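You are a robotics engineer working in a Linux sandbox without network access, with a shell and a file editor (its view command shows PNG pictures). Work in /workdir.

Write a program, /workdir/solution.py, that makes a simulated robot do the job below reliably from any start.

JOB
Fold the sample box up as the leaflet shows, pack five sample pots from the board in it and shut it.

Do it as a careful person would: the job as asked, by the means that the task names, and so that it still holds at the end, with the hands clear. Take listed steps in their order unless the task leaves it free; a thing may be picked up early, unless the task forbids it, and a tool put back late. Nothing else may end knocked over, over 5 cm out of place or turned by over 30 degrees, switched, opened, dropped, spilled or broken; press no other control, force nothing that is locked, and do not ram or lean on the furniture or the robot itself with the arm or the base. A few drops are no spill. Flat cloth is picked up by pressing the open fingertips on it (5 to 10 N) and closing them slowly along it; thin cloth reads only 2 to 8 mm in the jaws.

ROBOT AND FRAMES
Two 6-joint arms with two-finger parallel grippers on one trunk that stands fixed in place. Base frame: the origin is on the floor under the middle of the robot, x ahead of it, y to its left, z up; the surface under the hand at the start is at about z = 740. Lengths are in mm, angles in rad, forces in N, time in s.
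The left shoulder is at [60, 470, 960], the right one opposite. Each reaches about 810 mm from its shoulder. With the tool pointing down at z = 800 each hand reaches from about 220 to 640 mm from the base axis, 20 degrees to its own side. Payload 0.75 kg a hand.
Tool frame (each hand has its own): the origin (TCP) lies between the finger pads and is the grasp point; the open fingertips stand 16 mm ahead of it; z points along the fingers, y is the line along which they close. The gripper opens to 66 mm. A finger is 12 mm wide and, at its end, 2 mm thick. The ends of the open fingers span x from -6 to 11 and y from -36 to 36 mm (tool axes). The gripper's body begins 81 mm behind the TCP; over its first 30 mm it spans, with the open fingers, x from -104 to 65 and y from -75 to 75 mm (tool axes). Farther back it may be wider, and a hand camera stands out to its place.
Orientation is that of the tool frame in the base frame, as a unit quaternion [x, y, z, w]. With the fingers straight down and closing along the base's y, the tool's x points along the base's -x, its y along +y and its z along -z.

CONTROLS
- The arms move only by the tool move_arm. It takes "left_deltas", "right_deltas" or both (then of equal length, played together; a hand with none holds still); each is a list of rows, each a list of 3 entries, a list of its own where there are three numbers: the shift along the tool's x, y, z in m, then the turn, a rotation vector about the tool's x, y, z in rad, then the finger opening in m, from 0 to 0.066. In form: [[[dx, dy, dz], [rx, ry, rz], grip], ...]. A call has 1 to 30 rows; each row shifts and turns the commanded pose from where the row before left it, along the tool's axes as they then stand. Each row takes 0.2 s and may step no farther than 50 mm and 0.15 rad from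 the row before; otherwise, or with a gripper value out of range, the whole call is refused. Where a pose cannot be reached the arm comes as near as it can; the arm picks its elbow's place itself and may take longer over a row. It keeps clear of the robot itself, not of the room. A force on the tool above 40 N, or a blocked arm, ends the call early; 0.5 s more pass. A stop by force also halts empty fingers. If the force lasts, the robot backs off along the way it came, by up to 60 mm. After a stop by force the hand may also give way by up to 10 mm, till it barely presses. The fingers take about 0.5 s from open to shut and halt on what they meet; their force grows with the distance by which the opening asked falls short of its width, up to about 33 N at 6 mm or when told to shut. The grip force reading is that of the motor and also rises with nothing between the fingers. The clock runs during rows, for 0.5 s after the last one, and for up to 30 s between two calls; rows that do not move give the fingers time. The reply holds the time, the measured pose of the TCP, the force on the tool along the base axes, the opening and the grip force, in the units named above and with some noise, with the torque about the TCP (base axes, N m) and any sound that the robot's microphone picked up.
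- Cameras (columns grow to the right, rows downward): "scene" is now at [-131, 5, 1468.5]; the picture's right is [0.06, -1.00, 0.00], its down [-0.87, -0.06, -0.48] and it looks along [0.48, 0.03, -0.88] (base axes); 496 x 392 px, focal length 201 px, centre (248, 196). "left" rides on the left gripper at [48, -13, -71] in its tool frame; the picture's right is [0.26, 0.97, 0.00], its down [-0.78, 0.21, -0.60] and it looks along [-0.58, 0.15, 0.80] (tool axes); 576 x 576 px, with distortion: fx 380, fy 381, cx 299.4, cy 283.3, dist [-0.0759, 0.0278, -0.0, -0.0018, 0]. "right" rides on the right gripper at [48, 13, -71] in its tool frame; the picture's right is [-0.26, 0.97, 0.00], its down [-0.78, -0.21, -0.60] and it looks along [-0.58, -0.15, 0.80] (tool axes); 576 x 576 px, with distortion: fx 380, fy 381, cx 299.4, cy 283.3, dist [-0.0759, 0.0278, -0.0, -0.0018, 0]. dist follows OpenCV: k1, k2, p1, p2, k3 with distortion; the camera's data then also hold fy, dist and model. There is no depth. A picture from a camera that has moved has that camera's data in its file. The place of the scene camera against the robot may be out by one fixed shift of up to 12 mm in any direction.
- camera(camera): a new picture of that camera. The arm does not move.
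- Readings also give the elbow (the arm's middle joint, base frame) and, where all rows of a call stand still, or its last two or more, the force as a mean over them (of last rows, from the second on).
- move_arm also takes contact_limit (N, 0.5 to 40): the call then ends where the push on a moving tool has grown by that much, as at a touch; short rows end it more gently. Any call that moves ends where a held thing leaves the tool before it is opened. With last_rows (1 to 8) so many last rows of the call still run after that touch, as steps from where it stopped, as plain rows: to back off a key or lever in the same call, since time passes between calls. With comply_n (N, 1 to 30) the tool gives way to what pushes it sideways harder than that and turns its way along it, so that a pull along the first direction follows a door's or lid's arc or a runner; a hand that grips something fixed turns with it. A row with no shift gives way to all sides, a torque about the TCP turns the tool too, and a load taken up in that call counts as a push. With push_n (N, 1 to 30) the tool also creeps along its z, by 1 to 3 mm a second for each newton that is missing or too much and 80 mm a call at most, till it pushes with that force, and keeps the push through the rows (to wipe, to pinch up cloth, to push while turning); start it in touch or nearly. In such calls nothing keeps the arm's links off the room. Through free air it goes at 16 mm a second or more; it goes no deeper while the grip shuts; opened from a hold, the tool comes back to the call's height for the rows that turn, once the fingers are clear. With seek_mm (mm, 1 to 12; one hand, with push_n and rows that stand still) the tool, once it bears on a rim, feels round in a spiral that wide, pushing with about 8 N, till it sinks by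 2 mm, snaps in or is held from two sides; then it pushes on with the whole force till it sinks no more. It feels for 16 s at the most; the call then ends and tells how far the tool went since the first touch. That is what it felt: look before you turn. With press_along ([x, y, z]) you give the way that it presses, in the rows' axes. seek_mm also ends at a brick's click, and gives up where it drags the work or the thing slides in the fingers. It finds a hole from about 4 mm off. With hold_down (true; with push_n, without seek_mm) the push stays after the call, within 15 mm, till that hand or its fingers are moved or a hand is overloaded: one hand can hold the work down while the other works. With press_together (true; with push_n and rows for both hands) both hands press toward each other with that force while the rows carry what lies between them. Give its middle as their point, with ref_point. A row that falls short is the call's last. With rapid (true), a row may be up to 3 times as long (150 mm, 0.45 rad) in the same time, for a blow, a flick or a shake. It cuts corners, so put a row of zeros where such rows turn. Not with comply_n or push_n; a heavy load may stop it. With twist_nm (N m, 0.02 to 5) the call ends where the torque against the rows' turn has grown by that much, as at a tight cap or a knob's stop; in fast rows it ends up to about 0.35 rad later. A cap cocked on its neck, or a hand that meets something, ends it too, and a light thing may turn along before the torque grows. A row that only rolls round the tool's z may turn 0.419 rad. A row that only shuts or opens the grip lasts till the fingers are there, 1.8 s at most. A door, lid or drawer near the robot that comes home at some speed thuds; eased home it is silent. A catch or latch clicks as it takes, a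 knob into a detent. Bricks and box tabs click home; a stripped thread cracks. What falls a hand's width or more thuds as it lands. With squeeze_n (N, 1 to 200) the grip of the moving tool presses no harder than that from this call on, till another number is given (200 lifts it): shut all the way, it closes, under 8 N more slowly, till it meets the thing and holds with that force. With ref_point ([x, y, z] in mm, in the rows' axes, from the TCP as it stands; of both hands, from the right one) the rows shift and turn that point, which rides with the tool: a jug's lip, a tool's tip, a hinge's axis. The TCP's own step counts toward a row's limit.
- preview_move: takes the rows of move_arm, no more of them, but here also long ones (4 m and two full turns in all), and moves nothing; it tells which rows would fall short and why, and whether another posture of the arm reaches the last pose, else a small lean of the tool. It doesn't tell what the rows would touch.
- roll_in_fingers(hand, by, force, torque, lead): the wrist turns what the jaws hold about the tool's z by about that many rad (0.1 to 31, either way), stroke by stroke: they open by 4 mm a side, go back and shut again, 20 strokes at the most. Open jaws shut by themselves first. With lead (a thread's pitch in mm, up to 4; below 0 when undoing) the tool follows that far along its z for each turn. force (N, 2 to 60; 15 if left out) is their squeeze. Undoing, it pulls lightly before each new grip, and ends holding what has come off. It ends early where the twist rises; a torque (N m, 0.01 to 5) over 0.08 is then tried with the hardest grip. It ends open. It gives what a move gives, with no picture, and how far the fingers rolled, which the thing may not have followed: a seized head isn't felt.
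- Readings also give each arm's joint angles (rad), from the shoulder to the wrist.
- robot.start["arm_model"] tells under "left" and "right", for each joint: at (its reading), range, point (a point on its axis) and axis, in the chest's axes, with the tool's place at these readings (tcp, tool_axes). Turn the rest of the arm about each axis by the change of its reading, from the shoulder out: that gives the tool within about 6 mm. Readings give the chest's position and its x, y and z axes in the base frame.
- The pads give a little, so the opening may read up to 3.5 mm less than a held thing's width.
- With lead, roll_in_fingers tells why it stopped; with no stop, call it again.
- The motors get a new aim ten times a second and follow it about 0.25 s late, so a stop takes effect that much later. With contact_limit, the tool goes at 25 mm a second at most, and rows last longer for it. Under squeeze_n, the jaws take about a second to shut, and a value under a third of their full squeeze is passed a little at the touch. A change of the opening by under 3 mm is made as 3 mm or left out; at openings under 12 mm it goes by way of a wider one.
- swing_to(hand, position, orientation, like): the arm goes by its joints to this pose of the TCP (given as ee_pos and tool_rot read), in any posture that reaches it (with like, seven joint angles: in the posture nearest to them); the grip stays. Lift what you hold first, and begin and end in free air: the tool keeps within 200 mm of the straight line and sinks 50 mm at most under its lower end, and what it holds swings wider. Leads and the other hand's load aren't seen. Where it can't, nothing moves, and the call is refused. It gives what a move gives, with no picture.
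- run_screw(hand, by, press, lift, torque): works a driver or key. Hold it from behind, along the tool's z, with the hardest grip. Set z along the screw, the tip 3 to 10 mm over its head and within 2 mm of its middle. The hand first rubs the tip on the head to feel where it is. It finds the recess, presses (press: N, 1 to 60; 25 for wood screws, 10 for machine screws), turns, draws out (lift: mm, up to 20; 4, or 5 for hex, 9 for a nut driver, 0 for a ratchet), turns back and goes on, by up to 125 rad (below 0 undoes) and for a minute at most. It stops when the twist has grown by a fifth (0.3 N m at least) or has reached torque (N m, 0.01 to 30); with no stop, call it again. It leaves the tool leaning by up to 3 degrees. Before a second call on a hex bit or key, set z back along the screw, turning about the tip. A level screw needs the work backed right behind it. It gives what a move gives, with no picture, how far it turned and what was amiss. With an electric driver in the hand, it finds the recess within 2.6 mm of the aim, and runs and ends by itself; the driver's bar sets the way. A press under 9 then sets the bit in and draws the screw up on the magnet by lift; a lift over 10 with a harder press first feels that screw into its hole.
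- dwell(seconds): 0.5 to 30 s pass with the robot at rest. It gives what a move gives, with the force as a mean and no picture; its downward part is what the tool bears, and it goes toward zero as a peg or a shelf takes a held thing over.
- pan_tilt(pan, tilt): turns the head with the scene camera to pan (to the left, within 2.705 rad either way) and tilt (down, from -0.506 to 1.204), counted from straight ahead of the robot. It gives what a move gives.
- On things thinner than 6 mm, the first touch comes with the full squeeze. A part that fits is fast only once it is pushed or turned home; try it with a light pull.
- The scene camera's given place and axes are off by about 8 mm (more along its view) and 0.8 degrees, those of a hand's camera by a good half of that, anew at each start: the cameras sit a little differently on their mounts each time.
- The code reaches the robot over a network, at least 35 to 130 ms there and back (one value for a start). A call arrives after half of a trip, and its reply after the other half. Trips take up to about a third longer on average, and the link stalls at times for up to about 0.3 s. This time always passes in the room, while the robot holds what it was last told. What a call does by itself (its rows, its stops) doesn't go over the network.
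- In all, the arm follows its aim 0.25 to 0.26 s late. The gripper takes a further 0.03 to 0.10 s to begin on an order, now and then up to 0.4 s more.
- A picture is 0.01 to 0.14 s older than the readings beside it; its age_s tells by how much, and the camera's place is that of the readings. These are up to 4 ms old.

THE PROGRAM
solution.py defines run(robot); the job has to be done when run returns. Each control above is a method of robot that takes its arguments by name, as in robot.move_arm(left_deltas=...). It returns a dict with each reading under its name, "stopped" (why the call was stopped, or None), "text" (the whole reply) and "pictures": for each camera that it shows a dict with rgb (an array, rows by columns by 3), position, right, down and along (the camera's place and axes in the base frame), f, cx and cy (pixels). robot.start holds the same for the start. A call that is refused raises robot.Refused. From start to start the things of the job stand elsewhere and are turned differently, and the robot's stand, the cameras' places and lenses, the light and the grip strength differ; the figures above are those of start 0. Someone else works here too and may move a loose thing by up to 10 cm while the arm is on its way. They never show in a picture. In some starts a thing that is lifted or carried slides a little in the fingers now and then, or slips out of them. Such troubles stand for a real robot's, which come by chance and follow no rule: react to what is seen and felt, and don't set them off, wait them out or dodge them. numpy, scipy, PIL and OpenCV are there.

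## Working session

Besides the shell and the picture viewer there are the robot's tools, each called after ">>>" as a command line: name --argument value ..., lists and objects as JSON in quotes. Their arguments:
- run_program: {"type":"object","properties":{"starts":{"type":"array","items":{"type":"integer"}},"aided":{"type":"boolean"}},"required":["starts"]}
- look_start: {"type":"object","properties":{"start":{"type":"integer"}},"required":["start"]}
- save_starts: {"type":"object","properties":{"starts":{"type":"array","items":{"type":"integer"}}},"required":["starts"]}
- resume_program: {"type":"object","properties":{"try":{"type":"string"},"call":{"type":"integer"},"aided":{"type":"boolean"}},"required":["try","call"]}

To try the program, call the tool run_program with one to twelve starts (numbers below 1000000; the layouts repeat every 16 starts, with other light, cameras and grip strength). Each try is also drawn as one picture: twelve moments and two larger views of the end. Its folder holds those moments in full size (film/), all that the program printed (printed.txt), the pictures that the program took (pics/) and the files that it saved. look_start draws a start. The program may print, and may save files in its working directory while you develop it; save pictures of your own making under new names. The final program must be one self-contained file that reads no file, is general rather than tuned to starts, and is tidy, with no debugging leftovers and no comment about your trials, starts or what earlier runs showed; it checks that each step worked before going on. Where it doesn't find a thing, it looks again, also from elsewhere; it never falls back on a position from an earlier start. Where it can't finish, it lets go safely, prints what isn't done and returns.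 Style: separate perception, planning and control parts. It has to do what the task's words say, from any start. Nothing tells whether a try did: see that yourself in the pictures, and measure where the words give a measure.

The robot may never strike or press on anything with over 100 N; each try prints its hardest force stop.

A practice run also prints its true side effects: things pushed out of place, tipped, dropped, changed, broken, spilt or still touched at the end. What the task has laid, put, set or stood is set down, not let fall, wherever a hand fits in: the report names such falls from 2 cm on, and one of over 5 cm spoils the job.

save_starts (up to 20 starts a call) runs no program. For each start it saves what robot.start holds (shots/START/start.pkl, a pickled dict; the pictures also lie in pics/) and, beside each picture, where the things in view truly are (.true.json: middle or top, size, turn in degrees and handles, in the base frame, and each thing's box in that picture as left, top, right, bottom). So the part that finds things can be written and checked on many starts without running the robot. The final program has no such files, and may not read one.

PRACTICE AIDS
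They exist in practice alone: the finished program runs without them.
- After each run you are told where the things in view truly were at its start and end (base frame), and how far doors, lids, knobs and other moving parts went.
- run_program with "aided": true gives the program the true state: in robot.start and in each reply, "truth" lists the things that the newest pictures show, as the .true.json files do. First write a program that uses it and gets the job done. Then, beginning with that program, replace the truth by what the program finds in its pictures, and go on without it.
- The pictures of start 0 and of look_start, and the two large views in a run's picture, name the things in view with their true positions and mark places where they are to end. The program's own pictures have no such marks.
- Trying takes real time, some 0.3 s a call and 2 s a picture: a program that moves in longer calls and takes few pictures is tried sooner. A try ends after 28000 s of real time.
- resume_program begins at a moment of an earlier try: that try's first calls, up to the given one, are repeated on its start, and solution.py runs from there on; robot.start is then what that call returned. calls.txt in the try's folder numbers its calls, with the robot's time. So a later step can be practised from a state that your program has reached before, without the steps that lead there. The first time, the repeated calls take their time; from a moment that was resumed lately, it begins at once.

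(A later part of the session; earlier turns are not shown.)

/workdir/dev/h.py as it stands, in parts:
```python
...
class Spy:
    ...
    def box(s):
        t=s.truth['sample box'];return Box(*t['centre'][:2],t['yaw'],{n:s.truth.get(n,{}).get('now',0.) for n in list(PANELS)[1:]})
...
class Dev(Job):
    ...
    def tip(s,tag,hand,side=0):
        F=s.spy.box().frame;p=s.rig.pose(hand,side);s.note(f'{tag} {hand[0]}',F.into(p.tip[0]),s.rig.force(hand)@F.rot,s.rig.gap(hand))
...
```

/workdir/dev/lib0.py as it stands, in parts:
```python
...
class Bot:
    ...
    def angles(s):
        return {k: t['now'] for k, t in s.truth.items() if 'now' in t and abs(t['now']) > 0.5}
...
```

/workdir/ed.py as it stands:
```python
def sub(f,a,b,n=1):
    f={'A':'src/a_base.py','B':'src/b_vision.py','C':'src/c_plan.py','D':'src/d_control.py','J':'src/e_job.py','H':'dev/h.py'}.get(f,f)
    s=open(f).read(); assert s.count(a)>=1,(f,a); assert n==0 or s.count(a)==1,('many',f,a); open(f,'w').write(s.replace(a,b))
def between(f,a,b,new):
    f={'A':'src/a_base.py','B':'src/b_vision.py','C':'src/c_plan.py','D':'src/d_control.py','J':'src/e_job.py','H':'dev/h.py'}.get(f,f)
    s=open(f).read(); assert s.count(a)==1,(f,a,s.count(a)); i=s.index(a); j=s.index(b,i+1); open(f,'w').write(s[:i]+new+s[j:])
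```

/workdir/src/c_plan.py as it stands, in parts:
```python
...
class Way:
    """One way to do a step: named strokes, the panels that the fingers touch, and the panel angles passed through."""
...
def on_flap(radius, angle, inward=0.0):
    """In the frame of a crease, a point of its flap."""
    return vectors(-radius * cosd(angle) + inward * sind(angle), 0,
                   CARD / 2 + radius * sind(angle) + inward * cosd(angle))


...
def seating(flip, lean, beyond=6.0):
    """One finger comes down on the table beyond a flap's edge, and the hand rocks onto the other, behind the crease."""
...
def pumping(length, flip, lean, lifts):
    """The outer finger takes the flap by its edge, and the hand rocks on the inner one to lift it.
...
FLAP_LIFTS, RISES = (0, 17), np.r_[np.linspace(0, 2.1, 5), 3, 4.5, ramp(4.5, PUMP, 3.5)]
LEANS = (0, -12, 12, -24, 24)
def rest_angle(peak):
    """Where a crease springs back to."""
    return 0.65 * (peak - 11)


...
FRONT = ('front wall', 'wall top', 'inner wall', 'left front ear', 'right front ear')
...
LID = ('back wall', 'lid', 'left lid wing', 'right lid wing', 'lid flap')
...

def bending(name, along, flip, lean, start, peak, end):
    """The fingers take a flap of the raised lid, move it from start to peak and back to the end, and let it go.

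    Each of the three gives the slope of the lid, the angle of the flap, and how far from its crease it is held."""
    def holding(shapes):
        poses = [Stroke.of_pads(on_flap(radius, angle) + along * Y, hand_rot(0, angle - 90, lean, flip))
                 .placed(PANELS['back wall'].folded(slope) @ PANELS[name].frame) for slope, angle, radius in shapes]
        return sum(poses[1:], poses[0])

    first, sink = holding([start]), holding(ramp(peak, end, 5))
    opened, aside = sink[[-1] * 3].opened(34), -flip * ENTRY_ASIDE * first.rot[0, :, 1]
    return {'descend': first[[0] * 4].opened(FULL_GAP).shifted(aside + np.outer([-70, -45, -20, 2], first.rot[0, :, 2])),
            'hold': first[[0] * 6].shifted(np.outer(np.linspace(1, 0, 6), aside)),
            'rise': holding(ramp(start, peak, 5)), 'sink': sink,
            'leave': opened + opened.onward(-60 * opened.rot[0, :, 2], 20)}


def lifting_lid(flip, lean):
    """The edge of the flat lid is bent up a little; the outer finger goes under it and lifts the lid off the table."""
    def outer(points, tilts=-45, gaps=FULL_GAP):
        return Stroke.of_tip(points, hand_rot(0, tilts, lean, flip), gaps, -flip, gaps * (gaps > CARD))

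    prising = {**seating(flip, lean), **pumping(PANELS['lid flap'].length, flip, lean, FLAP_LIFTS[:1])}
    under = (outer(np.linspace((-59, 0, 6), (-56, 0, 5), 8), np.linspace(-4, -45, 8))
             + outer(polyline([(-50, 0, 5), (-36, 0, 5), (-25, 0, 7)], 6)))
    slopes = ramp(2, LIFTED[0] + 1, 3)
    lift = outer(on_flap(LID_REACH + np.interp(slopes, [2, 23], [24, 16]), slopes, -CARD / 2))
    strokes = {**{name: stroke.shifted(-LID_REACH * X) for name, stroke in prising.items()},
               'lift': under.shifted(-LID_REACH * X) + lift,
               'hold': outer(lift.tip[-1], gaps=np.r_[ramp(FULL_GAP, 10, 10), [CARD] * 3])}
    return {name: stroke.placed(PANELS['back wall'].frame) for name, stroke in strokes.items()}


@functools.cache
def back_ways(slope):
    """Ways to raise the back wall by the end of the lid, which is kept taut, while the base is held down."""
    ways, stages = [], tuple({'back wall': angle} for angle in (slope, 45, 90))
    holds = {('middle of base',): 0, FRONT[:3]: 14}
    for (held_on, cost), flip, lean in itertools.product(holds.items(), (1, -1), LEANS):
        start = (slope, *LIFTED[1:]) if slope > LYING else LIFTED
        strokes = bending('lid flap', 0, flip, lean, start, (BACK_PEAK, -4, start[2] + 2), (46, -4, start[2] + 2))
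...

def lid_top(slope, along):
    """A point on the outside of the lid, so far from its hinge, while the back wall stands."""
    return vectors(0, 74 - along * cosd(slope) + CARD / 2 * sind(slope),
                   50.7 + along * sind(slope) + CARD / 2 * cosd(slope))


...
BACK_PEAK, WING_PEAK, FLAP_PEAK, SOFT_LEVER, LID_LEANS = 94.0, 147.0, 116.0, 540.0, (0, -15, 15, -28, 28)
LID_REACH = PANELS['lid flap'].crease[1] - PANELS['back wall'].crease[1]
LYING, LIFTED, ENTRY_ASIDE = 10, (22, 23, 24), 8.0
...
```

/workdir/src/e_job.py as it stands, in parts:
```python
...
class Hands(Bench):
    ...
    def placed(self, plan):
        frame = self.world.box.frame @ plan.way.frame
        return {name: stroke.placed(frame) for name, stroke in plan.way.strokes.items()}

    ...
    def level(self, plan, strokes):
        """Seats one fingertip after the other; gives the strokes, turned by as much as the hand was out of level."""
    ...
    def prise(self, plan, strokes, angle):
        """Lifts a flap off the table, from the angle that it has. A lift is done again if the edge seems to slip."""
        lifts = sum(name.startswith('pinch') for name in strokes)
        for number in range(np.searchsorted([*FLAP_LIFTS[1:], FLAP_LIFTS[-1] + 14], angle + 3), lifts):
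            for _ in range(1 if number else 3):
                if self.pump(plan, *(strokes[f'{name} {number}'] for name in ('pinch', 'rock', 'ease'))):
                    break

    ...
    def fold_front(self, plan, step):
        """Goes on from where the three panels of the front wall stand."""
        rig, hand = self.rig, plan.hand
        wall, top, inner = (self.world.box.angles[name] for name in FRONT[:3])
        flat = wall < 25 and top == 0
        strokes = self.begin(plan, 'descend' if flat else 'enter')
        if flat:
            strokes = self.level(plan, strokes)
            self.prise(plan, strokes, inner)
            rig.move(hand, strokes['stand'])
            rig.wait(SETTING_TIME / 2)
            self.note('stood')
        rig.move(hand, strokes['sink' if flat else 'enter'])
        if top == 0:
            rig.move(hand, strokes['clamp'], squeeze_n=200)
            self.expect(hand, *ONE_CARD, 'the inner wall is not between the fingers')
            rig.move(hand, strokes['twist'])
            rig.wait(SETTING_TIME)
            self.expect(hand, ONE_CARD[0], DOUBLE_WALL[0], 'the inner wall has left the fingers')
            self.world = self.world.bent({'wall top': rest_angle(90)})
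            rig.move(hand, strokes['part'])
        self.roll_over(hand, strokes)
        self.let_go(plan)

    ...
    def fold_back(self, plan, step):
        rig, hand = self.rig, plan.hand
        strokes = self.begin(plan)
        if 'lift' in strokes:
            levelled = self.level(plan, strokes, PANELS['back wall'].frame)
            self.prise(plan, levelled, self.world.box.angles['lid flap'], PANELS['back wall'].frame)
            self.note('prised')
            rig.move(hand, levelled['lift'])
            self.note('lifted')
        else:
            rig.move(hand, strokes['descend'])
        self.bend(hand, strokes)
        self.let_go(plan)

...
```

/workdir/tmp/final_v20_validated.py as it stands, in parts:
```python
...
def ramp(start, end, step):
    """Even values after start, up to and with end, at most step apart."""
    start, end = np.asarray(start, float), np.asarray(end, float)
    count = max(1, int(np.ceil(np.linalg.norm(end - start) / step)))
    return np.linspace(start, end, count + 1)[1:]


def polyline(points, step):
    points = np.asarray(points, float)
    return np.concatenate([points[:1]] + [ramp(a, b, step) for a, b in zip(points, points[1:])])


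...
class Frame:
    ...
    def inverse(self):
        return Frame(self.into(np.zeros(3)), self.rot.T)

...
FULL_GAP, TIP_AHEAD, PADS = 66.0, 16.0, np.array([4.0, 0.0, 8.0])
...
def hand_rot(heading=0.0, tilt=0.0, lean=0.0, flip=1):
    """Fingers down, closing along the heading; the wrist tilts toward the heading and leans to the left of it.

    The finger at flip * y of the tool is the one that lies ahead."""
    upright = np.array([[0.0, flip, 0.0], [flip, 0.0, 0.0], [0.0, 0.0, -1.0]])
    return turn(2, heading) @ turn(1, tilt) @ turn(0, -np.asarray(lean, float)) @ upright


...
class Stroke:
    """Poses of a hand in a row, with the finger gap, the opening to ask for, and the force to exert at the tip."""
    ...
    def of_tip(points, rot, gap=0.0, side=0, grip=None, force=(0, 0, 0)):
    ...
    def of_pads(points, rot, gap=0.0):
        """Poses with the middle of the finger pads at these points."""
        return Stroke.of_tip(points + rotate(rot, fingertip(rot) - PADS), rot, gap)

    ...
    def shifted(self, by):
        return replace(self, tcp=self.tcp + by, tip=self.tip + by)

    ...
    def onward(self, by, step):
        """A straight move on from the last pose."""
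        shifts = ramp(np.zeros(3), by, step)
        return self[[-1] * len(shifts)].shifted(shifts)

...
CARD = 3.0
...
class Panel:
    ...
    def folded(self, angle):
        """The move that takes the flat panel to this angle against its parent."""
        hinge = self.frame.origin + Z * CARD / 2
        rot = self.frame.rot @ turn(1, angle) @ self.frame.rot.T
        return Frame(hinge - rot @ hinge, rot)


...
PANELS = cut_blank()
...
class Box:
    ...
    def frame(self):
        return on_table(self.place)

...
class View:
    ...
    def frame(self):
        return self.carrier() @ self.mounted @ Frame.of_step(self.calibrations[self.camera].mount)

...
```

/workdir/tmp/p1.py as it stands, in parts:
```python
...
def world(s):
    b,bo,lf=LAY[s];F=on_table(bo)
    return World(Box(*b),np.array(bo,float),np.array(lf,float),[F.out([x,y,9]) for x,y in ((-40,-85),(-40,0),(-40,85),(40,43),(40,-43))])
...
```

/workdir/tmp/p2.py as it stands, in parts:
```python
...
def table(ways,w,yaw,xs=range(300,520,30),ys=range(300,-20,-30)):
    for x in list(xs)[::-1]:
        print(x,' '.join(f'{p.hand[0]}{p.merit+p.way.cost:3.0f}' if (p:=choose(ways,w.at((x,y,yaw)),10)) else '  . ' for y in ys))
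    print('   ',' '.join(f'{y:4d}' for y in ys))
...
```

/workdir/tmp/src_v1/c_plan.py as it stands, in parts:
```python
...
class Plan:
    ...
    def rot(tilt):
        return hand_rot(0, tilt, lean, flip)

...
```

```bash
cd /workdir && sed -n 1,505p src/a_base.py
```

```text
"""Fold a roll-end sample box, pack five pots in it and shut it.

Parts: geometry, models (arms, hands, box), perception, planning, control, and the job itself.
Lengths are in mm. Joint angles are in rad, all other angles in degrees. The box frame has its origin on the table
under the middle of the base panel, Y toward the lid and X to the right as seen from the front wall.
"""
import contextlib
import functools
import itertools
import re
from dataclasses import dataclass, field, replace

import cv2
import numpy as np
from scipy.ndimage import distance_transform_edt, map_coordinates
from scipy.sparse import coo_matrix
from scipy.sparse.csgraph import dijkstra
from scipy.spatial import cKDTree
from scipy.spatial.distance import cdist
from scipy.spatial.transform import Rotation, Slerp


class Trouble(Exception):
    """A step cannot go on as it was planned."""


# ======================================================================================================================
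# Geometry
# ======================================================================================================================

X, Y, Z = np.eye(3)


def sind(angle):
    return np.sin(np.radians(angle))


def cosd(angle):
    return np.cos(np.radians(angle))


def unit(v):
    v = np.asarray(v, float)
    return v / np.maximum(np.linalg.norm(v, axis=-1, keepdims=True), 1e-12)


def spin(axis, angle):
    """Rotation matrices about coordinate axis 0, 1 or 2 for any array of angles in rad."""
    angle = np.asarray(angle, float)
    i, j = (axis + 1) % 3, (axis + 2) % 3
    rot = np.zeros(angle.shape + (3, 3))
    rot[..., axis, axis] = 1
    rot[..., i, i] = rot[..., j, j] = np.cos(angle)
    rot[..., j, i] = np.sin(angle)
    rot[..., i, j] = -rot[..., j, i]
    return rot


def turn(axis, degrees):
    return spin(axis, np.radians(degrees))


def from_rotvec(v):
    return cv2.Rodrigues(np.asarray(v, float))[0]


def to_rotvec(rot):
    return Rotation.from_matrix(rot).as_rotvec()


def rotate(rot, v):
    return (rot @ np.asarray(v, float)[..., None])[..., 0]


def wrap(degrees):
    return (degrees + 180.0) % 360.0 - 180.0


def vectors(x, y, z):
    return np.stack(np.broadcast_arrays(x, y, z), axis=-1).astype(float)


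def ramp(start, end, step):
    """Even values after start, up to and with end, at most step apart."""
    start, end = np.asarray(start, float), np.asarray(end, float)
    count = max(1, int(np.ceil(np.linalg.norm(end - start) / step)))
    return np.linspace(start, end, count + 1)[1:]


def polyline(points, step):
    points = np.asarray(points, float)
    return np.concatenate([points[:1]] + [ramp(a, b, step) for a, b in zip(points, points[1:])])


@dataclass
class Frame:
    origin: np.ndarray
    rot: np.ndarray

    @staticmethod
    def flat(x, y, yaw, z=0.0):
        return Frame(np.array([x, y, z], float), turn(2, yaw))

    @staticmethod
    def of_step(step):
        """The frame that is shifted by the first three numbers and turned by the last three."""
        return Frame(np.array(step[:3], float), from_rotvec(np.radians(step[3:])))

    def __matmul__(self, inner):
        return Frame(self.out(inner.origin), self.rot @ inner.rot)

    def inverse(self):
        return Frame(self.into(np.zeros(3)), self.rot.T)

    def out(self, points):
        return np.asarray(points, float) @ self.rot.T + self.origin

    def into(self, points):
        return (np.asarray(points, float) - self.origin) @ self.rot


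@dataclass
class Solid:
    """A block whose upright edges may be rounded off, up to a cylinder."""
    frame: Frame
    half: tuple
    rounding: float = 0.0

    def distance(self, points):
        beyond = np.abs(self.frame.into(points)) - self.half
        flat = beyond[..., :2] + self.rounding
        side = np.hypot(*np.moveaxis(np.maximum(flat, 0), -1, 0)) + np.minimum(flat.max(-1), 0) - self.rounding
        top = beyond[..., 2]
        return np.hypot(np.maximum(side, 0), np.maximum(top, 0)) + np.minimum(np.maximum(side, top), 0)

    def hides(self, eye, points, margin=0.0):
        start = self.frame.into(eye)
        ray = self.frame.into(points) - start + 1e-9
        half = np.add(self.half, margin)
        one, other = (-half - start) / ray, (half - start) / ray
        return np.maximum(np.minimum(one, other).max(-1), 0) < np.minimum(np.maximum(one, other).min(-1), 1)


# ======================================================================================================================
# Models: arms and hands
# ======================================================================================================================

HANDS = ('left', 'right')
OTHER = {'left': 'right', 'right': 'left'}
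TABLE_Z = 740.0
SHOULDER = {'left': np.array([60.0, 470.0, 960.0]), 'right': np.array([60.0, -470.0, 960.0])}
UPPER_ARM, FOREARM, WRIST_TO_TCP = np.array([59.5, 0.0, 300.0]), 300.0, 199.8
JOINT_RANGE = np.array([[-3.054, 3.054], [-1.815, 1.2217], [0.3, 3.107],
                        [-3.054, 3.054], [0.25, 2.199], [-3.054, 3.054]])
JOINT_STIFFNESS = np.array([75.0, 262.0, 330.0, 70.0, 145.0, 18.0])
FULL_GAP, TIP_AHEAD, PADS = 66.0, 16.0, np.array([4.0, 0.0, 8.0])
TABLE = Solid(Frame.flat(510, 200, 0, TABLE_Z), (290, 500, 100))
PLINTH = Solid(Frame.flat(-67, 0, 0, 805), (250, 700, 33))
COLUMN = Solid(Frame.flat(0, 0, 0, 400), (85, 85, 400), 85)


class Arm:
    """Where the links of one arm are, for an array of joint angles."""

    def __init__(self, hand, q):
        q = np.asarray(q, float)
        waist = spin(2, q[..., 0])
        upper = waist @ spin(1, q[..., 1])
        fore = upper @ spin(1, q[..., 2])
        rolled = fore @ spin(2, q[..., 3])
        self.rot = rolled @ spin(1, q[..., 4]) @ spin(2, q[..., 5])
        self.shoulder = np.broadcast_to(SHOULDER[hand], q.shape[:-1] + (3,))
        self.elbow = self.shoulder + upper @ UPPER_ARM
        self.wrist = self.elbow + fore[..., 2] * FOREARM
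        self.tcp = self.wrist + self.rot[..., 2] * WRIST_TO_TCP
        self.axes = np.stack([waist[..., 2], waist[..., 1], waist[..., 1], fore[..., 2], rolled[..., 1],
                              self.rot[..., 2]], axis=-2)
        self.pivots = np.stack([self.shoulder] * 2 + [self.elbow] + [self.wrist] * 3, axis=-2)

    def torques(self, point, force):
        """Joint torques in N m that go with a force at a point of the hand."""
        levers = np.cross(self.axes, point[..., None, :] - self.pivots)
        return (levers * np.asarray(force, float)[..., None, :]).sum(-1) / 1000

    def weight_torques(self):
        fore = self.wrist - self.elbow
        masses = [(0.8, self.shoulder + 0.75 * (self.elbow - self.shoulder), 1), (0.35, self.elbow + 0.35 * fore, 2),
                  (0.42, self.elbow + 0.83 * fore, 3), (0.12, self.wrist + 46 * self.rot[..., 2], 4),
                  (0.75, self.wrist + self.rot @ np.array([-10.0, 0.0, 110.0]), 5)]
        return sum(self.torques(place, -9.81 * mass * Z) * (np.arange(6) <= last) for mass, place, last in masses)

    def balls(self, gap):
        """Centres of the balls that cover fingers, hand and forearm, in the order of BALL_RADII."""
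        hand = hand_balls(gap) @ np.swapaxes(self.rot, -1, -2) + self.tcp[..., None, :]
        fore = self.wrist[..., None, :] + FOREARM_BALLS[:, None] * (self.elbow - self.wrist)[..., None, :]
        return np.concatenate([hand, fore], axis=-2)


def solve_arm(hand, tcp, rot):
    """Joint angles for tool poses, elbow up and wrist bent down. Beyond its length the arm is stretched out."""
    x, y, z = np.moveaxis(tcp - rot[..., 2] * WRIST_TO_TCP - SHOULDER[hand], -1, 0)
    upper, offset = np.linalg.norm(UPPER_ARM), np.arctan2(UPPER_ARM[0], UPPER_ARM[2])
    cosine = np.clip((x * x + y * y + z * z - upper ** 2 - FOREARM ** 2) / (2 * upper * FOREARM), -1, 1)
    bend = np.arccos(cosine)
    waist = np.arctan2(y, x)
    shoulder = np.arctan2(np.hypot(x, y), z) - np.arctan2(FOREARM * np.sin(bend), upper + FOREARM * cosine) - offset
    wrist = np.swapaxes(spin(2, waist) @ spin(1, shoulder + bend + offset), -1, -2) @ rot
    return np.stack([waist, shoulder, bend + offset, np.arctan2(wrist[..., 1, 2], wrist[..., 0, 2]),
                     np.arccos(np.clip(wrist[..., 2, 2], -1, 1)), np.arctan2(wrist[..., 2, 1], -wrist[..., 2, 0])], -1)


def cover_hand():
    """Balls (x, y, z, radius) in the tool frame, for shut fingers, and the finger that each one rides on."""
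    finger = [(x, y, z, r) for xs, y, z, r in [((1, 7), 1.7, 13, 2.6), ((-1, 9), 4, 4, 4), ((-3, 10), 6, -6, 6),
                                               ((-5, 12), 9, -18, 8), ((-10, 3, 16), 13, -33, 10),
                                               ((-16, 2, 19), 16, -48, 12), ((-10, 10), 17, -64, 12)] for x in xs]
    body = [(x, y, -85, 13) for x in (-9, 9) for y in (-64, -43, -21, 0, 21, 43, 64)]
    body += [(x, y, z, 20) for x in (-19, -2) for y in (-13, 13) for z in (-110, -135)]
    body += [(x, y, z, 17) for x, z in ((-97, -113), (-76, -121), (-50, -118)) for y in (-9, 9)]
    body += [(x, y, -84, 14) for x in (32, 52) for y in (-13, 13)]
    body += [(-3, 0, z, 40) for z in (-165, -195)]
    balls = [(x, side * y, z, r) for side in (-1, 1) for x, y, z, r in finger] + body
    return np.array(balls, float), np.repeat([-1.0, 1.0, 0.0], [len(finger), len(finger), len(body)])


HAND_BALLS, BALL_SIDES = cover_hand()
FOREARM_BALLS = np.linspace(0.15, 0.9, 6)
BALL_RADII = np.r_[HAND_BALLS[:, 3], np.full(len(FOREARM_BALLS), 36.0)]
ON_FINGER = np.r_[BALL_SIDES != 0, np.zeros(len(FOREARM_BALLS), bool)]


def hand_balls(gap):
    return HAND_BALLS[:, :3] + np.multiply.outer(np.asarray(gap, float) / 2, BALL_SIDES)[..., None] * Y


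def hand_rot(heading=0.0, tilt=0.0, lean=0.0, flip=1):
    """Fingers down, closing along the heading; the wrist tilts toward the heading and leans to the left of it.

    The finger at flip * y of the tool is the one that lies ahead."""
    upright = np.array([[0.0, flip, 0.0], [flip, 0.0, 0.0], [0.0, 0.0, -1.0]])
    return turn(2, heading) @ turn(1, tilt) @ turn(0, -np.asarray(lean, float)) @ upright


def fingertip(rot, side=0, gap=0.0):
    """In the tool frame, the lowest point of one finger's end (side +-1) or the point between the two (side 0)."""
    return vectors(4 - 5 * np.clip(10 * rot[..., 2, 0], -1, 1), np.multiply(side, gap) / 2, TIP_AHEAD)


@dataclass
class Stroke:
    """Poses of a hand in a row, with the finger gap, the opening to ask for, and the force to exert at the tip."""
    tcp: np.ndarray
    rot: np.ndarray
    tip: np.ndarray
    gap: np.ndarray
    grip: np.ndarray
    force: np.ndarray

    @staticmethod
    def of_tip(points, rot, gap=0.0, side=0, grip=None, force=(0, 0, 0)):
        points, rot = np.atleast_2d(np.asarray(points, float)), np.asarray(rot, float).reshape(-1, 3, 3)
        count = max(len(points), len(rot), np.size(gap), np.size(grip), len(np.atleast_2d(force)))
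        rot, gap = np.broadcast_to(rot, (count, 3, 3)), np.broadcast_to(np.asarray(gap, float), count)
        points = np.broadcast_to(points, (count, 3))
        grip = np.clip(np.broadcast_to(gap if grip is None else grip, count), 0, FULL_GAP)
        return Stroke(points - rotate(rot, fingertip(rot, side, gap)), rot, points, gap, grip,
                      np.broadcast_to(np.asarray(force, float), (count, 3)))

    @staticmethod
    def of_pads(points, rot, gap=0.0):
        """Poses with the middle of the finger pads at these points."""
        return Stroke.of_tip(points + rotate(rot, fingertip(rot) - PADS), rot, gap)

    def __len__(self):
        return len(self.tcp)

    def __add__(self, other):
        return Stroke(*(np.concatenate(pair) for pair in zip(vars(self).values(), vars(other).values())))

    def __getitem__(self, rows):
        rows = [rows] if np.isscalar(rows) else rows
        return Stroke(*(part[rows] for part in vars(self).values()))

    def placed(self, frame):
        return Stroke(frame.out(self.tcp), frame.rot @ self.rot, frame.out(self.tip), self.gap, self.grip,
                      self.force @ frame.rot.T)

    def shifted(self, by):
        return replace(self, tcp=self.tcp + by, tip=self.tip + by)

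    def turned(self, rot):
        """The same way of the tip, with the hand turned about it."""
        return replace(self, tcp=self.tip + (self.tcp - self.tip) @ rot.T, rot=rot @ self.rot)

    def onward(self, by, step):
        """A straight move on from the last pose."""
        shifts = ramp(np.zeros(3), by, step)
        return self[[-1] * len(shifts)].shifted(shifts)

    def pushing(self, force):
        return replace(self, force=np.broadcast_to(np.asarray(force, float), self.force.shape))

    def widened(self, by):
        """The same way of one fingertip, with the other finger so much farther from it."""
        across = self.rot[..., 1]
        side = np.sign(((self.tip - self.tcp) * across).sum(-1, keepdims=True))
        return replace(self, tcp=self.tcp - side * across * by / 2, gap=self.gap + by,
                       grip=np.clip(self.grip + by, 0, FULL_GAP))

    def shut(self):
        return replace(self, grip=np.zeros(len(self)))

    def opened(self, gap):
        return replace(self, gap=np.full(len(self), float(gap)), grip=np.full(len(self), float(gap)))


# ======================================================================================================================
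# Models: the box and the things around it
# ======================================================================================================================

CARD = 3.0
POT_RADIUS, POT_HEIGHT, POT_LID, POT_COUNT = 21.0, 25.0, 9.0, 5
BOARD_HALF = (80.0, 120.0, 4.5)
LEAFLET_SHEET = np.array([(-210, -96.5, 0), (210, -96.5, 0), (210, 40, 265), (-210, 40, 265)])
TAB_SPAN, TAB_LENGTH, SLOT_SPAN, SLOT_ROW = (39, 72), 2.8, (38, 74), (-69.5, -65.5)


@dataclass
class Panel:
    """A panel of the flat blank: its outline, the middle of its crease, and the heading from it to its parent."""
    parent: str
    crease: tuple
    heading: float
    outline: list

    def __post_init__(self):
        self.outline = np.array(self.outline, float)
        self.frame = Frame.flat(*self.crease, self.heading)
        self.length = -self.frame.into(vectors(*self.outline.T, 0))[:, 0].min()

    def mirrored(self):
        return Panel(self.parent.replace('right', 'left'), (-self.crease[0], self.crease[1]), 180 - self.heading,
                     self.outline[::-1] * (-1, 1))

    def folded(self, angle):
        """The move that takes the flat panel to this angle against its parent."""
        hinge = self.frame.origin + Z * CARD / 2
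        rot = self.frame.rot @ turn(1, angle) @ self.frame.rot.T
        return Frame(hinge - rot @ hinge, rot)


def cut_blank():
    def both(half):
        return half + [(-x, y) for x, y in half[::-1]]

    panels = {
        'base': Panel('', (0, 0), 0, both([(101.5, -74), (101.5, 74)])),
        'right side': Panel('base', (101.5, 0), 180, [(101.5, -70.7), (150.8, -70.7), (150.8, 70.8), (101.5, 70.8)]),
        'right front ear': Panel('right side', (126, -70.7), 90,
                                 [(104.2, -70.7), (104.2, -129.8), (139, -129.8), (148.7, -110), (148.7, -70.7)]),
        'right back ear': Panel('right side', (126, 70.8), -90,
                                [(103.5, 70.8), (148.5, 70.8), (148.5, 108.5), (138.5, 128.6), (103.5, 128.6)]),
        'front wall': Panel('base', (0, -74), 90, both([(102.4, -123.4), (102.4, -74)])),
        'wall top': Panel('front wall', (0, -123.4), 90, both([(98.3, -130.1), (98.5, -123.4)])),
        'inner wall': Panel('wall top', (0, -130.1), 90, both([(96.7, -175.6), (98.3, -130.1)])),
        'back wall': Panel('base', (0, 74), -90, both([(101.3, 74), (101.3, 123.2)])),
        'lid': Panel('back wall', (0, 123.2), -90, both([(96.8, 123.2), (96.8, 261.2)])),
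        'right lid wing': Panel('lid', (96.8, 207), 180, [(96.8, 129), (106.5, 133), (115.8, 140.7), (125.7, 153.5),
                                                          (136.4, 174.6), (136.4, 239), (96.8, 253.8)]),
        'lid flap': Panel('lid', (0, 261.5), -90, both([(90.8, 261.5), (79.3, 300)])),
    }
    panels.update({name.replace('right', 'left'): p.mirrored() for name, p in panels.items() if 'right' in name})
    return panels


PANELS = cut_blank()


def lineage(name):
    """A panel and those that it hangs on."""
    return [name] + lineage(PANELS[name].parent) if name else []


@dataclass
class Box:
    x: float
    y: float
    yaw: float
    angles: dict = field(default_factory=lambda: dict.fromkeys(list(PANELS)[1:], 0.0))

    @property
    def frame(self):
        return on_table(self.place)

    @property
    def place(self):
        return np.array([self.x, self.y, self.yaw])

    def at(self, place):
        return Box(*map(float, place), dict(self.angles))

    def bent(self, angles):
        return Box(self.x, self.y, self.yaw, {**self.angles, **angles})

    def panel_frames(self):
        """For each panel, the frame that takes its points in the flat blank to where they now are."""
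        frames = {'base': self.frame}
        for name, angle in self.angles.items():
            frames[name] = frames[PANELS[name].parent] @ PANELS[name].folded(angle)
        return frames

    def solids(self):
        result = {}
        for name, frame in self.panel_frames().items():
            low, high = PANELS[name].outline.min(0), PANELS[name].outline.max(0)
            result[name] = Solid(frame @ Frame.flat(*(low + high) / 2, 0, CARD / 2), (*(high - low) / 2, CARD / 2))
        return result

    def raised_solids(self):
        return {name: solid for name, solid in self.solids().items() if solid.frame.origin[2] > TABLE_Z + 1.5 * CARD}

    def rim(self, step, hung_on=('base',)):
        """Points along the outlines of these panels and of all that hang on them."""
        rims = [np.empty((0, 3))]
        for name, frame in self.panel_frames().items():
            if set(lineage(name)) & set(hung_on):
                corners = np.r_[PANELS[name].outline, PANELS[name].outline[:1]]
                rims.append(frame.out(polyline(vectors(*corners.T, CARD / 2), step)[1:]))
        return np.concatenate(rims)


def apart(box, other):
    """How far the corners of two bases lie from each other, at the most."""
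    corners = vectors(*PANELS['base'].outline.T, 0)
    return np.linalg.norm(box.frame.out(corners) - other.frame.out(corners), axis=1).max()


def on_table(place):
    return Frame.flat(*place, TABLE_Z)


def board_solid(place):
    return Solid(on_table(place) @ Frame.flat(0, 0, 0, BOARD_HALF[2]), BOARD_HALF)


def leaflet_solids(place):
    """The leaning sheet and the plate that it stands on."""
    if place is None:
        return []
    (half, foot, _), (_, top, height) = LEAFLET_SHEET[1:3]
    sheet = Frame(np.array([0, (foot + top) / 2, height / 2]), turn(0, np.degrees(np.arctan2(height, top - foot))))
    return [Solid(on_table(place) @ sheet, (half, np.hypot(height, top - foot) / 2, 2)),
            Solid(on_table(place) @ Frame.flat(0, 0, 0, 10), (half, -foot, 10))]


def pot_solid(foot, margin=0.0):
    radius, half = POT_RADIUS + margin, POT_HEIGHT / 2
    return Solid(Frame.flat(foot[0], foot[1], 0, foot[2] + half), (radius, radius, half + margin), radius)


@dataclass
class World:
    """All that is known of the table: places of box, board and leaflet, feet of loose pots, spots of packed ones."""
    box: Box
    board: np.ndarray
    leaflet: np.ndarray
    pots: list
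    packed: list = field(default_factory=list)

    def things(self):
        return [board_solid(self.board), *leaflet_solids(self.leaflet), *map(pot_solid, self.pots)]

    def fixtures(self):
        return [PLINTH, COLUMN, *self.things()]

    def screens(self):
        """The things that may hide a part of the box."""
        return self.things() + self.contents()

    def contents(self):
        return [pot_solid(self.box.frame.out([x, y, CARD])) for x, y in self.packed]

    def foot(self, x, y):
        """The point on which a pot would stand here: in the box, on the board or on the table."""
        point = np.array([x, y, TABLE_Z])
        if self.in_box(point):
            return point + CARD * Z
        return point + 2 * BOARD_HALF[2] * Z if board_solid(self.board).distance(point + Z) < 0 else point

    def in_box(self, point):
        return bool((np.abs(self.box.frame.into(point)[:2]) < PANELS['base'].outline.max(0)).all())

    def may_stand(self, x, y):
        """Whether a pot outside the box can be here."""
        point, solids = self.foot(x, y) + POT_HEIGHT * Z, [PLINTH, *leaflet_solids(self.leaflet)]
        return not self.in_box(point) and all(solid.distance(point) > 0 for solid in solids)

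    def without(self, pot):
        return replace(self, pots=[other for other in self.pots if np.linalg.norm(other - pot) > POT_RADIUS])

    def bent(self, angles):
        return replace(self, box=self.box.bent(angles))

    def at(self, place):
        return replace(self, box=self.box.at(place))
```

```bash
cd /workdir && cat > tmp/e.py <<'EOF'
import sys; sys.path.insert(0,'tmp'); sys.path.insert(0,'.')
from ed import *
between('C', "def bending(name, along", "def lid_top(", '''def bending(name, along, flip, lean, start, peak, end):
    """The fingers take a flap of the raised lid, move it from start to peak and back to the end, and let it go.

    Each of the three gives the slope of the lid, the angle of the flap, and how far from its crease it is held."""
    def holding(shapes):
        crease = PANELS[name].frame
        poses = [Stroke.of_pads(on_flap(radius, angle) + along * Y, hand_rot(0, angle - 90, lean, flip))
                 .placed(crease.inverse() @ PANELS['back wall'].folded(slope) @ crease)
                 for slope, angle, radius in shapes]
        return sum(poses[1:], poses[0])

    first, sink = holding([start]), holding(ramp(peak, end, 5))
    opened, aside = sink[[-1] * 3].opened(34), -flip * ENTRY_ASIDE * first.rot[0, :, 1]
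    entry = aside + np.outer([-70, -45, -20, 2], first.rot[0, :, 2])
    return {'descend': first[[0] * 4].opened(FULL_GAP).shifted(entry),
            'hold': first[[0] * 6].shifted(np.outer(np.linspace(1, 0, 6), aside)),
            'rise': holding(ramp(start, peak, 5)), 'sink': sink,
            'leave': opened + opened.onward(-60 * opened.rot[0, :, 2], 20)}


def lifting_lid(flip, lean):
    """The edge of the flat lid is bent up a little; the outer finger goes under it and lifts the lid off the table."""
    def outer(points, tilts=-45, gaps=FULL_GAP):
        return Stroke.of_tip(points, hand_rot(0, tilts, lean, flip), gaps, -flip, gaps * (gaps > CARD))

    under = (outer(np.linspace((-59, 0, 6), (-56, 0, 5), 8), np.linspace(-4, -45, 8))
             + outer(polyline([(-50, 0, 5), (-36, 0, 5), (-25, 0, 7)], 6)))
    slopes = ramp(2, LIFTED[0] + 1, 3)
    lift = outer(LID_REACH * X + on_flap(LID_REACH + np.interp(slopes, [2, 23], [24, 16]), slopes, -CARD / 2))
    return {**seating(flip, lean), **pumping(PANELS['lid flap'].length, flip, lean, FLAP_LIFTS[:1]),
            'lift': under + lift, 'hold': outer(lift.tip[-1], gaps=np.r_[ramp(FULL_GAP, 10, 10), [CARD] * 3])}


@functools.cache
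def back_ways(slope):
    """Ways to raise the back wall by the end of the lid, which is kept taut, while the base is held down."""
    ways, stages = [], tuple({'back wall': angle} for angle in (slope, 45, 90))
    holds = {('middle of base',): 0, FRONT[:3]: 14}
    for (held_on, cost), flip, lean in itertools.product(holds.items(), (1, -1), LEANS):
        start = (slope, *LIFTED[1:]) if slope > LYING else LIFTED
        strokes = bending('lid flap', 0, flip, lean, start, (BACK_PEAK, -4, start[2] + 2), (46, -4, start[2] + 2))
        if slope <= LYING:
            strokes = {**lifting_lid(flip, lean), **{name: strokes[name] for name in ('rise', 'sink', 'leave')}}
        ways.append(Way(strokes, (), stages, held_on, cost + lean ** 2 / 45, PANELS['lid flap'].frame, LID))
    return tuple(ways)


@functools.cache
def wing_ways(name, slope, angle):
    """Ways to fold a wing in. The fingers come from the lid's end, so that the body of the hand passes beyond it."""
    ways, upward = [], PANELS[name].frame.rot[1, 1].round()
    for flip, lean in itertools.product((1, -1), (60,)):
        strokes = bending(name, 21 * upward, flip, lean * upward, (slope, max(angle, 30), 27), (slope, WING_PEAK, 27),
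                          (slope, rest_angle(WING_PEAK), 27))
        ways.append(Way(strokes, (), ({name: angle}, {name: WING_PEAK}), (), 0, PANELS[name].frame, LID))
    return tuple(ways)


@functools.cache
def flap_ways(slope, angle):
    """Ways to fold the flap of the lid. Where the hand cannot tilt that far, it rocks the box toward the lid a bit."""
    ways = []
    for dip, flip, lean in itertools.product((0, 10, 20), (1, -1), LEANS):
        strokes = bending('lid flap', 0, flip, lean, (slope, max(angle, 30), 24), (slope - dip, FLAP_PEAK, 24),
                          (slope, rest_angle(FLAP_PEAK), 24))
        stages = {'lid flap': angle}, {'lid flap': FLAP_PEAK, 'back wall': slope - dip}
        ways.append(Way(strokes, (), stages, (), dip / 4 + lean ** 2 / 45, PANELS['lid flap'].frame, LID))
    return tuple(ways)


''')
sub('J', "self.level(plan, strokes, PANELS['back wall'].frame)", "self.level(plan, strokes)")
sub('J', "self.prise(plan, levelled, self.world.box.angles['lid flap'], PANELS['back wall'].frame)", "self.prise(plan, levelled, self.world.box.angles['lid flap'])")
EOF
cat tmp/ed.py 2>/dev/null || cat ed.py; python -c "exec(open('tmp/e.py').read())"; grep -n "def bending" -A3 src/c_plan.py; grep -n "def lid_top" src/c_plan.py; cat mk.sh dev/full.py; cat tmp/p4.py; cat dev/h.py
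```

```text
def sub(f,a,b,n=1):
    f={'A':'src/a_base.py','B':'src/b_vision.py','C':'src/c_plan.py','D':'src/d_control.py','J':'src/e_job.py','H':'dev/h.py'}.get(f,f)
    s=open(f).read(); assert s.count(a)>=1,(f,a); assert n==0 or s.count(a)==1,('many',f,a); open(f,'w').write(s.replace(a,b))
def between(f,a,b,new):
    f={'A':'src/a_base.py','B':'src/b_vision.py','C':'src/c_plan.py','D':'src/d_control.py','J':'src/e_job.py','H':'dev/h.py'}.get(f,f)
    s=open(f).read(); assert s.count(a)==1,(f,a,s.count(a)); i=s.index(a); j=s.index(b,i+1); open(f,'w').write(s[:i]+new+s[j:])
408:def bending(name, along, flip, lean, start, peak, end):
409-    """The fingers take a flap of the raised lid, move it from start to peak and back to the end, and let it go.
410-
411-    Each of the three gives the slope of the lid, the angle of the flap, and how far from its crease it is held."""
478:def lid_top(slope, along):
#!/bin/bash
cd /workdir; cat src/a_base.py src/b_vision.py src/c_plan.py src/d_control.py src/e_job.py dev/h.py "$@" > solution.py; python -c "exec(open('solution.py').read())"
MOST_TROUBLES=12
def run(robot):
    j=Dev(robot);t=time.time()
    try: j.work();j.stand_clear()
    except Exception: fail()
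    finally:
        builtins.print(len(j.done),'done',j.troubles,'troubles',j.left_undone()[:1],f'{time.time()-t:.0f}s');j.save()
exec(open('tmp/p1.py').read().split("if __name__")[0])
import builtins
def simulate(s,seed):
    rng=np.random.default_rng(seed*100+s)
    w=world(s);tag=''
    jig=lambda w,a=5:w.at(w.box.place+rng.uniform(-a,a,3)*[1,1,0.4])
    w=jig(w)
    if seed%2:
        for _ in range(200):
            ang=rng.uniform(0,6.3);d=rng.uniform(40,100)*np.array([np.cos(ang),np.sin(ang),0])
            v=replace(w,board=w.board+d,pots=[p+d for p in w.pots])
            if board_solid(v.board).distance(v.box.rim(10)).min()>12 and v.board[0]>300 and all(p[0]>230 for p in v.pots): w=v;tag=f'board+{d[:2].round()}';break
    todo=[list(g) for g in FOLDING+PACKING+CLOSING];out=[];t0=time.time();moved=0
    while todo:
        plans=[(choose(st.ways(w.box),w,AMPLE-5),st) for st in todo[0]]
        ok=[(p,st) for p,st in plans if p and ((p.merit>=GOOD_ROOM and st.name!='pots') or moved)]
        if ok:
            p,st=max(ok,key=lambda e:e[0].merit);w=w.bent(st.result);todo[0].remove(st);moved=0
            out.append(f"{''.join(x[0] for x in st.name.split()).upper()}{p.hand[0]}{p.merit:.0f}"+(f'[{p.way.cost:.0f}]' if st.kind=='front' else ''))
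            if not todo[0]: todo.pop(0)
            if st.name!='pots': w=jig(w,4)
            continue
        if moved>3: out.append('STUCK');break
        path=plan_station(w,todo);moved+=1
        if path is None: out.append('NOSTATION '+todo[0][0].name);w=jig(w,0.5);continue
        legs=''
        while len(path)>1:
            p,part=plan_slide(w,path)
            if not p: legs+='X';break
            legs+=p.hand[0];w=jig(w.at(part[-1]),3);path=path[len(part)-1:]
        out.append(f"->({w.box.x:.0f},{w.box.y:.0f},{wrap(w.box.yaw):.0f}){legs}")
    builtins.print(s,seed,tag,' '.join(out),f'{time.time()-t0:.0f}s',flush=True)
for seed in eval(sys.argv[2]):
    for s in eval(sys.argv[1]): simulate(s,seed)


# ---- development harness ----
import pickle,glob,io,time,os,traceback
np.set_printoptions(precision=1,suppress=True,linewidth=220)
G=globals()
import builtins,sys
OUT=[]
def print(*a,**k):
    OUT.append(' '.join(map(str,a)))
    if LOUD: builtins.print(*a,**k)
LOUD=False
def fail():
    t=traceback.format_exc(limit=-3);OUT.append(t);builtins.print(' | '.join(l.strip() for l in t.split('\n') if l.strip().startswith(('File','<','T','V','I','K','A','N')))[-400:])
class Pk(pickle.Pickler):
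    def persistent_id(s,o):
        if isinstance(o,type) and G.get(o.__name__) is o and o.__module__==Trouble.__module__: return o.__name__
        if isinstance(o,Spy): return 'ROBOT'
class Up(pickle.Unpickler):
    robot=None
    def persistent_load(s,n): return s.robot if n=='ROBOT' else G[n]
def dumps(o): f=io.BytesIO();Pk(f).dump(o);return f.getvalue()
def loads(b,robot=None): u=Up(io.BytesIO(b));u.robot=robot;return u.load()
def ab(k): return ''.join(w[0] for w in k.split()).upper() if k!='lid' else 'LID'
class Spy:
    def __init__(s,robot):
        s.r,s.Refused,s.start,s.truth,s.n=robot,robot.Refused,robot.start,{},0;s.log=[];s.take(robot.start)
    def take(s,r):
        pots=[t for t in r.get('truth') or [] if t['name']=='sample pot' and 'centre' in t]
        if pots: s.truth['pots']=pots
        for t in r.get('truth') or []: s.truth[t['name'].replace('sample box ','')]=t
        s.time=r.get('time',getattr(s,'time',0));s.last=r
    def __getattr__(s,k):
        f=getattr(s.r,k)
        def g(**kw):
            r=f(**kw);s.n+=1;s.take(r)
            s.log.append(f"{s.n} {k} "+' '.join(f"{h[0]} {np.round(r[h+'_ee_pos'],1)} F{np.round(r[h+'_ft_force'])} g{r[h+'_finger_gap']}" for h in HANDS if h+'_deltas' in kw)+f" {len(kw.get('left_deltas',kw.get('right_deltas',[])))}")
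            if r.get('stopped') and 'left the tool' not in r['stopped']: print('\n'.join('      '+l for l in s.log[-3:]))
            if r.get('stopped'): print('   STOP',s.n,k,r['stopped'][:90])
            snd=[l for l in r.get('text','').split('\n') if re.search('click|sound|hear|thud|crack|microph',l)]
            if snd: print('   SOUND',s.n,snd,[k for k in r if re.search('sound|hear|mic',k)])
            if 'short' in r.get('text',''): print('   SHORT',s.n,[l for l in r['text'].split('\n') if 'short' in l][0][:160])
            return r
        return g
    def box(s):
        t=s.truth['sample box'];return Box(*t['centre'][:2],t['yaw'],{n:s.truth.get(n,{}).get('now',0.) for n in list(PANELS)[1:]})
LAST={}
def show(b):
    ch={k:a for k,a in b.angles.items() if abs(a-LAST.get(k,0))>1.5};LAST.update(ch)
    return f"{b.x:.0f},{b.y:.0f},{b.yaw:.0f} "+' '.join(f'{ab(k)}:{a:.0f}' for k,a in ch.items())
class Dev(Job):
    snags=[];cheat=False;quiet=False;film=();false_alarm=False
    def __init__(s,robot,prev=None):
        s.spy=Spy(robot);s.marks={};s.looks=[];s.stage=None;s.extra={}
        if not robot.start.get('time',1)>0: Job.__init__(s,s.spy)
        else:
            for f in sorted(glob.glob('/workdir/runs/*/marks.pkl'))[::-1]:
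                s.marks=pickle.load(open(f,'rb'))
                if any(abs(v[0]-robot.start['time'])<.35 for v in s.marks.values()): print(f);break
            else: raise Trouble('no mark')
            s.stage=min(list(s.marks)[::-1],key=lambda k:abs(s.marks[k][0]-robot.start['time']));t,s.spy.n,b=s.marks[s.stage]
            print('resume',s.stage,t,robot.start['time']);st,T=loads(b,s.spy);s.__dict__.update(st);s.spy.truth={**T,**s.spy.truth}
            s.marks={k:v for k,v in s.marks.items() if v[0]<=t}
    def state(s): return {k:v for k,v in s.__dict__.items() if k not in('spy','marks','looks','stage')}
    def mark(s,name):
        while name in s.marks: name+="'"
        r=s.rig.reading;s.rig.reading={k:v for k,v in r.items() if k!='pictures'}
        s.marks[name]=(s.spy.time,s.spy.n,dumps((s.state(),s.spy.truth)));s.rig.reading=r
        print(f'== {name} call {s.spy.n} t {s.spy.time:.0f}',show(s.spy.box()) if 'sample box' in s.spy.truth else '')
    def do(s,name,f,*a):
        if name in s.marks: return
        f(*a);s.mark(name)
    def note(s,tag,*v):
        if not s.quiet: print('  ',tag,*[x if isinstance(x,str) else np.round(x,1) for x in v],'|',show(s.spy.box()) if 'sample box' in s.spy.truth else '')
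    def tip(s,tag,hand,side=0):
        F=s.spy.box().frame;p=s.rig.pose(hand,side);s.note(f'{tag} {hand[0]}',F.into(p.tip[0]),s.rig.force(hand)@F.rot,s.rig.gap(hand))
    def trace(s,tag,hand,stroke,parts=1,**kw):
        for rows in np.array_split(np.arange(len(stroke)),parts):
            part=stroke[rows];s.rig.move(hand,part,**kw);F=s.world.box.frame
            s.note(tag,F.into(part.tip[-1]).round(),'err',(s.rig.locate(hand,part)-part.tip[-1])@F.rot,'F',(s.rig.force(hand)@F.rot).round(),s.rig.gap(hand))
            if s.film: s.spy.camera(camera=hand);print('      ',' '.join(f'{ab(k)} {s.spy.box().frame.into(s.spy.truth[k]["centre"]).round()}' for k in s.film))
    def sight(s,view,box,reach=0,sweep=0,in_doubt=(),held=()):
        aided='sample box' in s.spy.truth
        if view is not getattr(Dev,'lastview',None): Dev.lastview=view;s.looks.append(dumps(dict(n=s.spy.n,world=s.world,reach=reach,in_doubt=in_doubt,truth=s.spy.box() if aided else None,views=[packview(view)])))
        b,share=Job.sight(s,view,box,reach,sweep,in_doubt,held)
        if aided:
            t=s.spy.box();d=b.place-t.place;d[2]=wrap(d[2])
            print('   fit',s.spy.n,view.camera[0],reach,f'{share:.2f}',d,' '.join(f'{ab(k)}:{a-t.angles[k]:+.0f}' for k,a in b.angles.items() if abs(a-t.angles[k])>6))
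        else: print('   fit',s.spy.n,view.camera[0],reach,f'{share:.2f}',b.place)
        return b,share
    def mark_before(s,plan,step):
        print('  plan',step.name,plan.hand,round(plan.merit),plan.way.cost);s.mark('before '+step.name)
    def carry(s,plan):
        print('  carry',plan.hand,plan.start.round(),plan.goal.round(),round(plan.merit),'lean',np.degrees(np.arccos(-plan.pick.rot[0,2,2])).round())
        Job.carry(s,plan);s.mark('pot')
    def work(s):
        if s.world is None: s.survey();s.mark('survey')
        s.fold(FOLDING,PACKING+CLOSING)
        if 'pots' not in s.done: s.pack()
        s.fold(CLOSING)
    def save(s):
        open('out.txt','w').write('\n'.join(OUT)+'\n');open('log.txt','w').write('\n'.join(s.spy.log));pickle.dump(s.marks,open('marks.pkl','wb'));pickle.dump(s.looks,open('looks.pkl','wb'))
def packview(v):
    d=dict(v.__dict__);d['tones']=cv2.imencode('.jpg',np.clip(np.exp(v.tones)-10,0,255).round().astype(np.uint8),[1,97,cv2.IMWRITE_JPEG_SAMPLING_FACTOR,cv2.IMWRITE_JPEG_SAMPLING_FACTOR_444])[1];d['blind']=np.packbits(v.blind);return d
def unpackview(d):
    v=View.__new__(View);v.__dict__.update(d);v.tones=np.log(cv2.imdecode(d['tones'],1).astype(np.float32)+10);v.blind=np.unpackbits(d['blind'])[:v.tones[...,0].size].reshape(v.tones.shape[:2])>0;return v
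```

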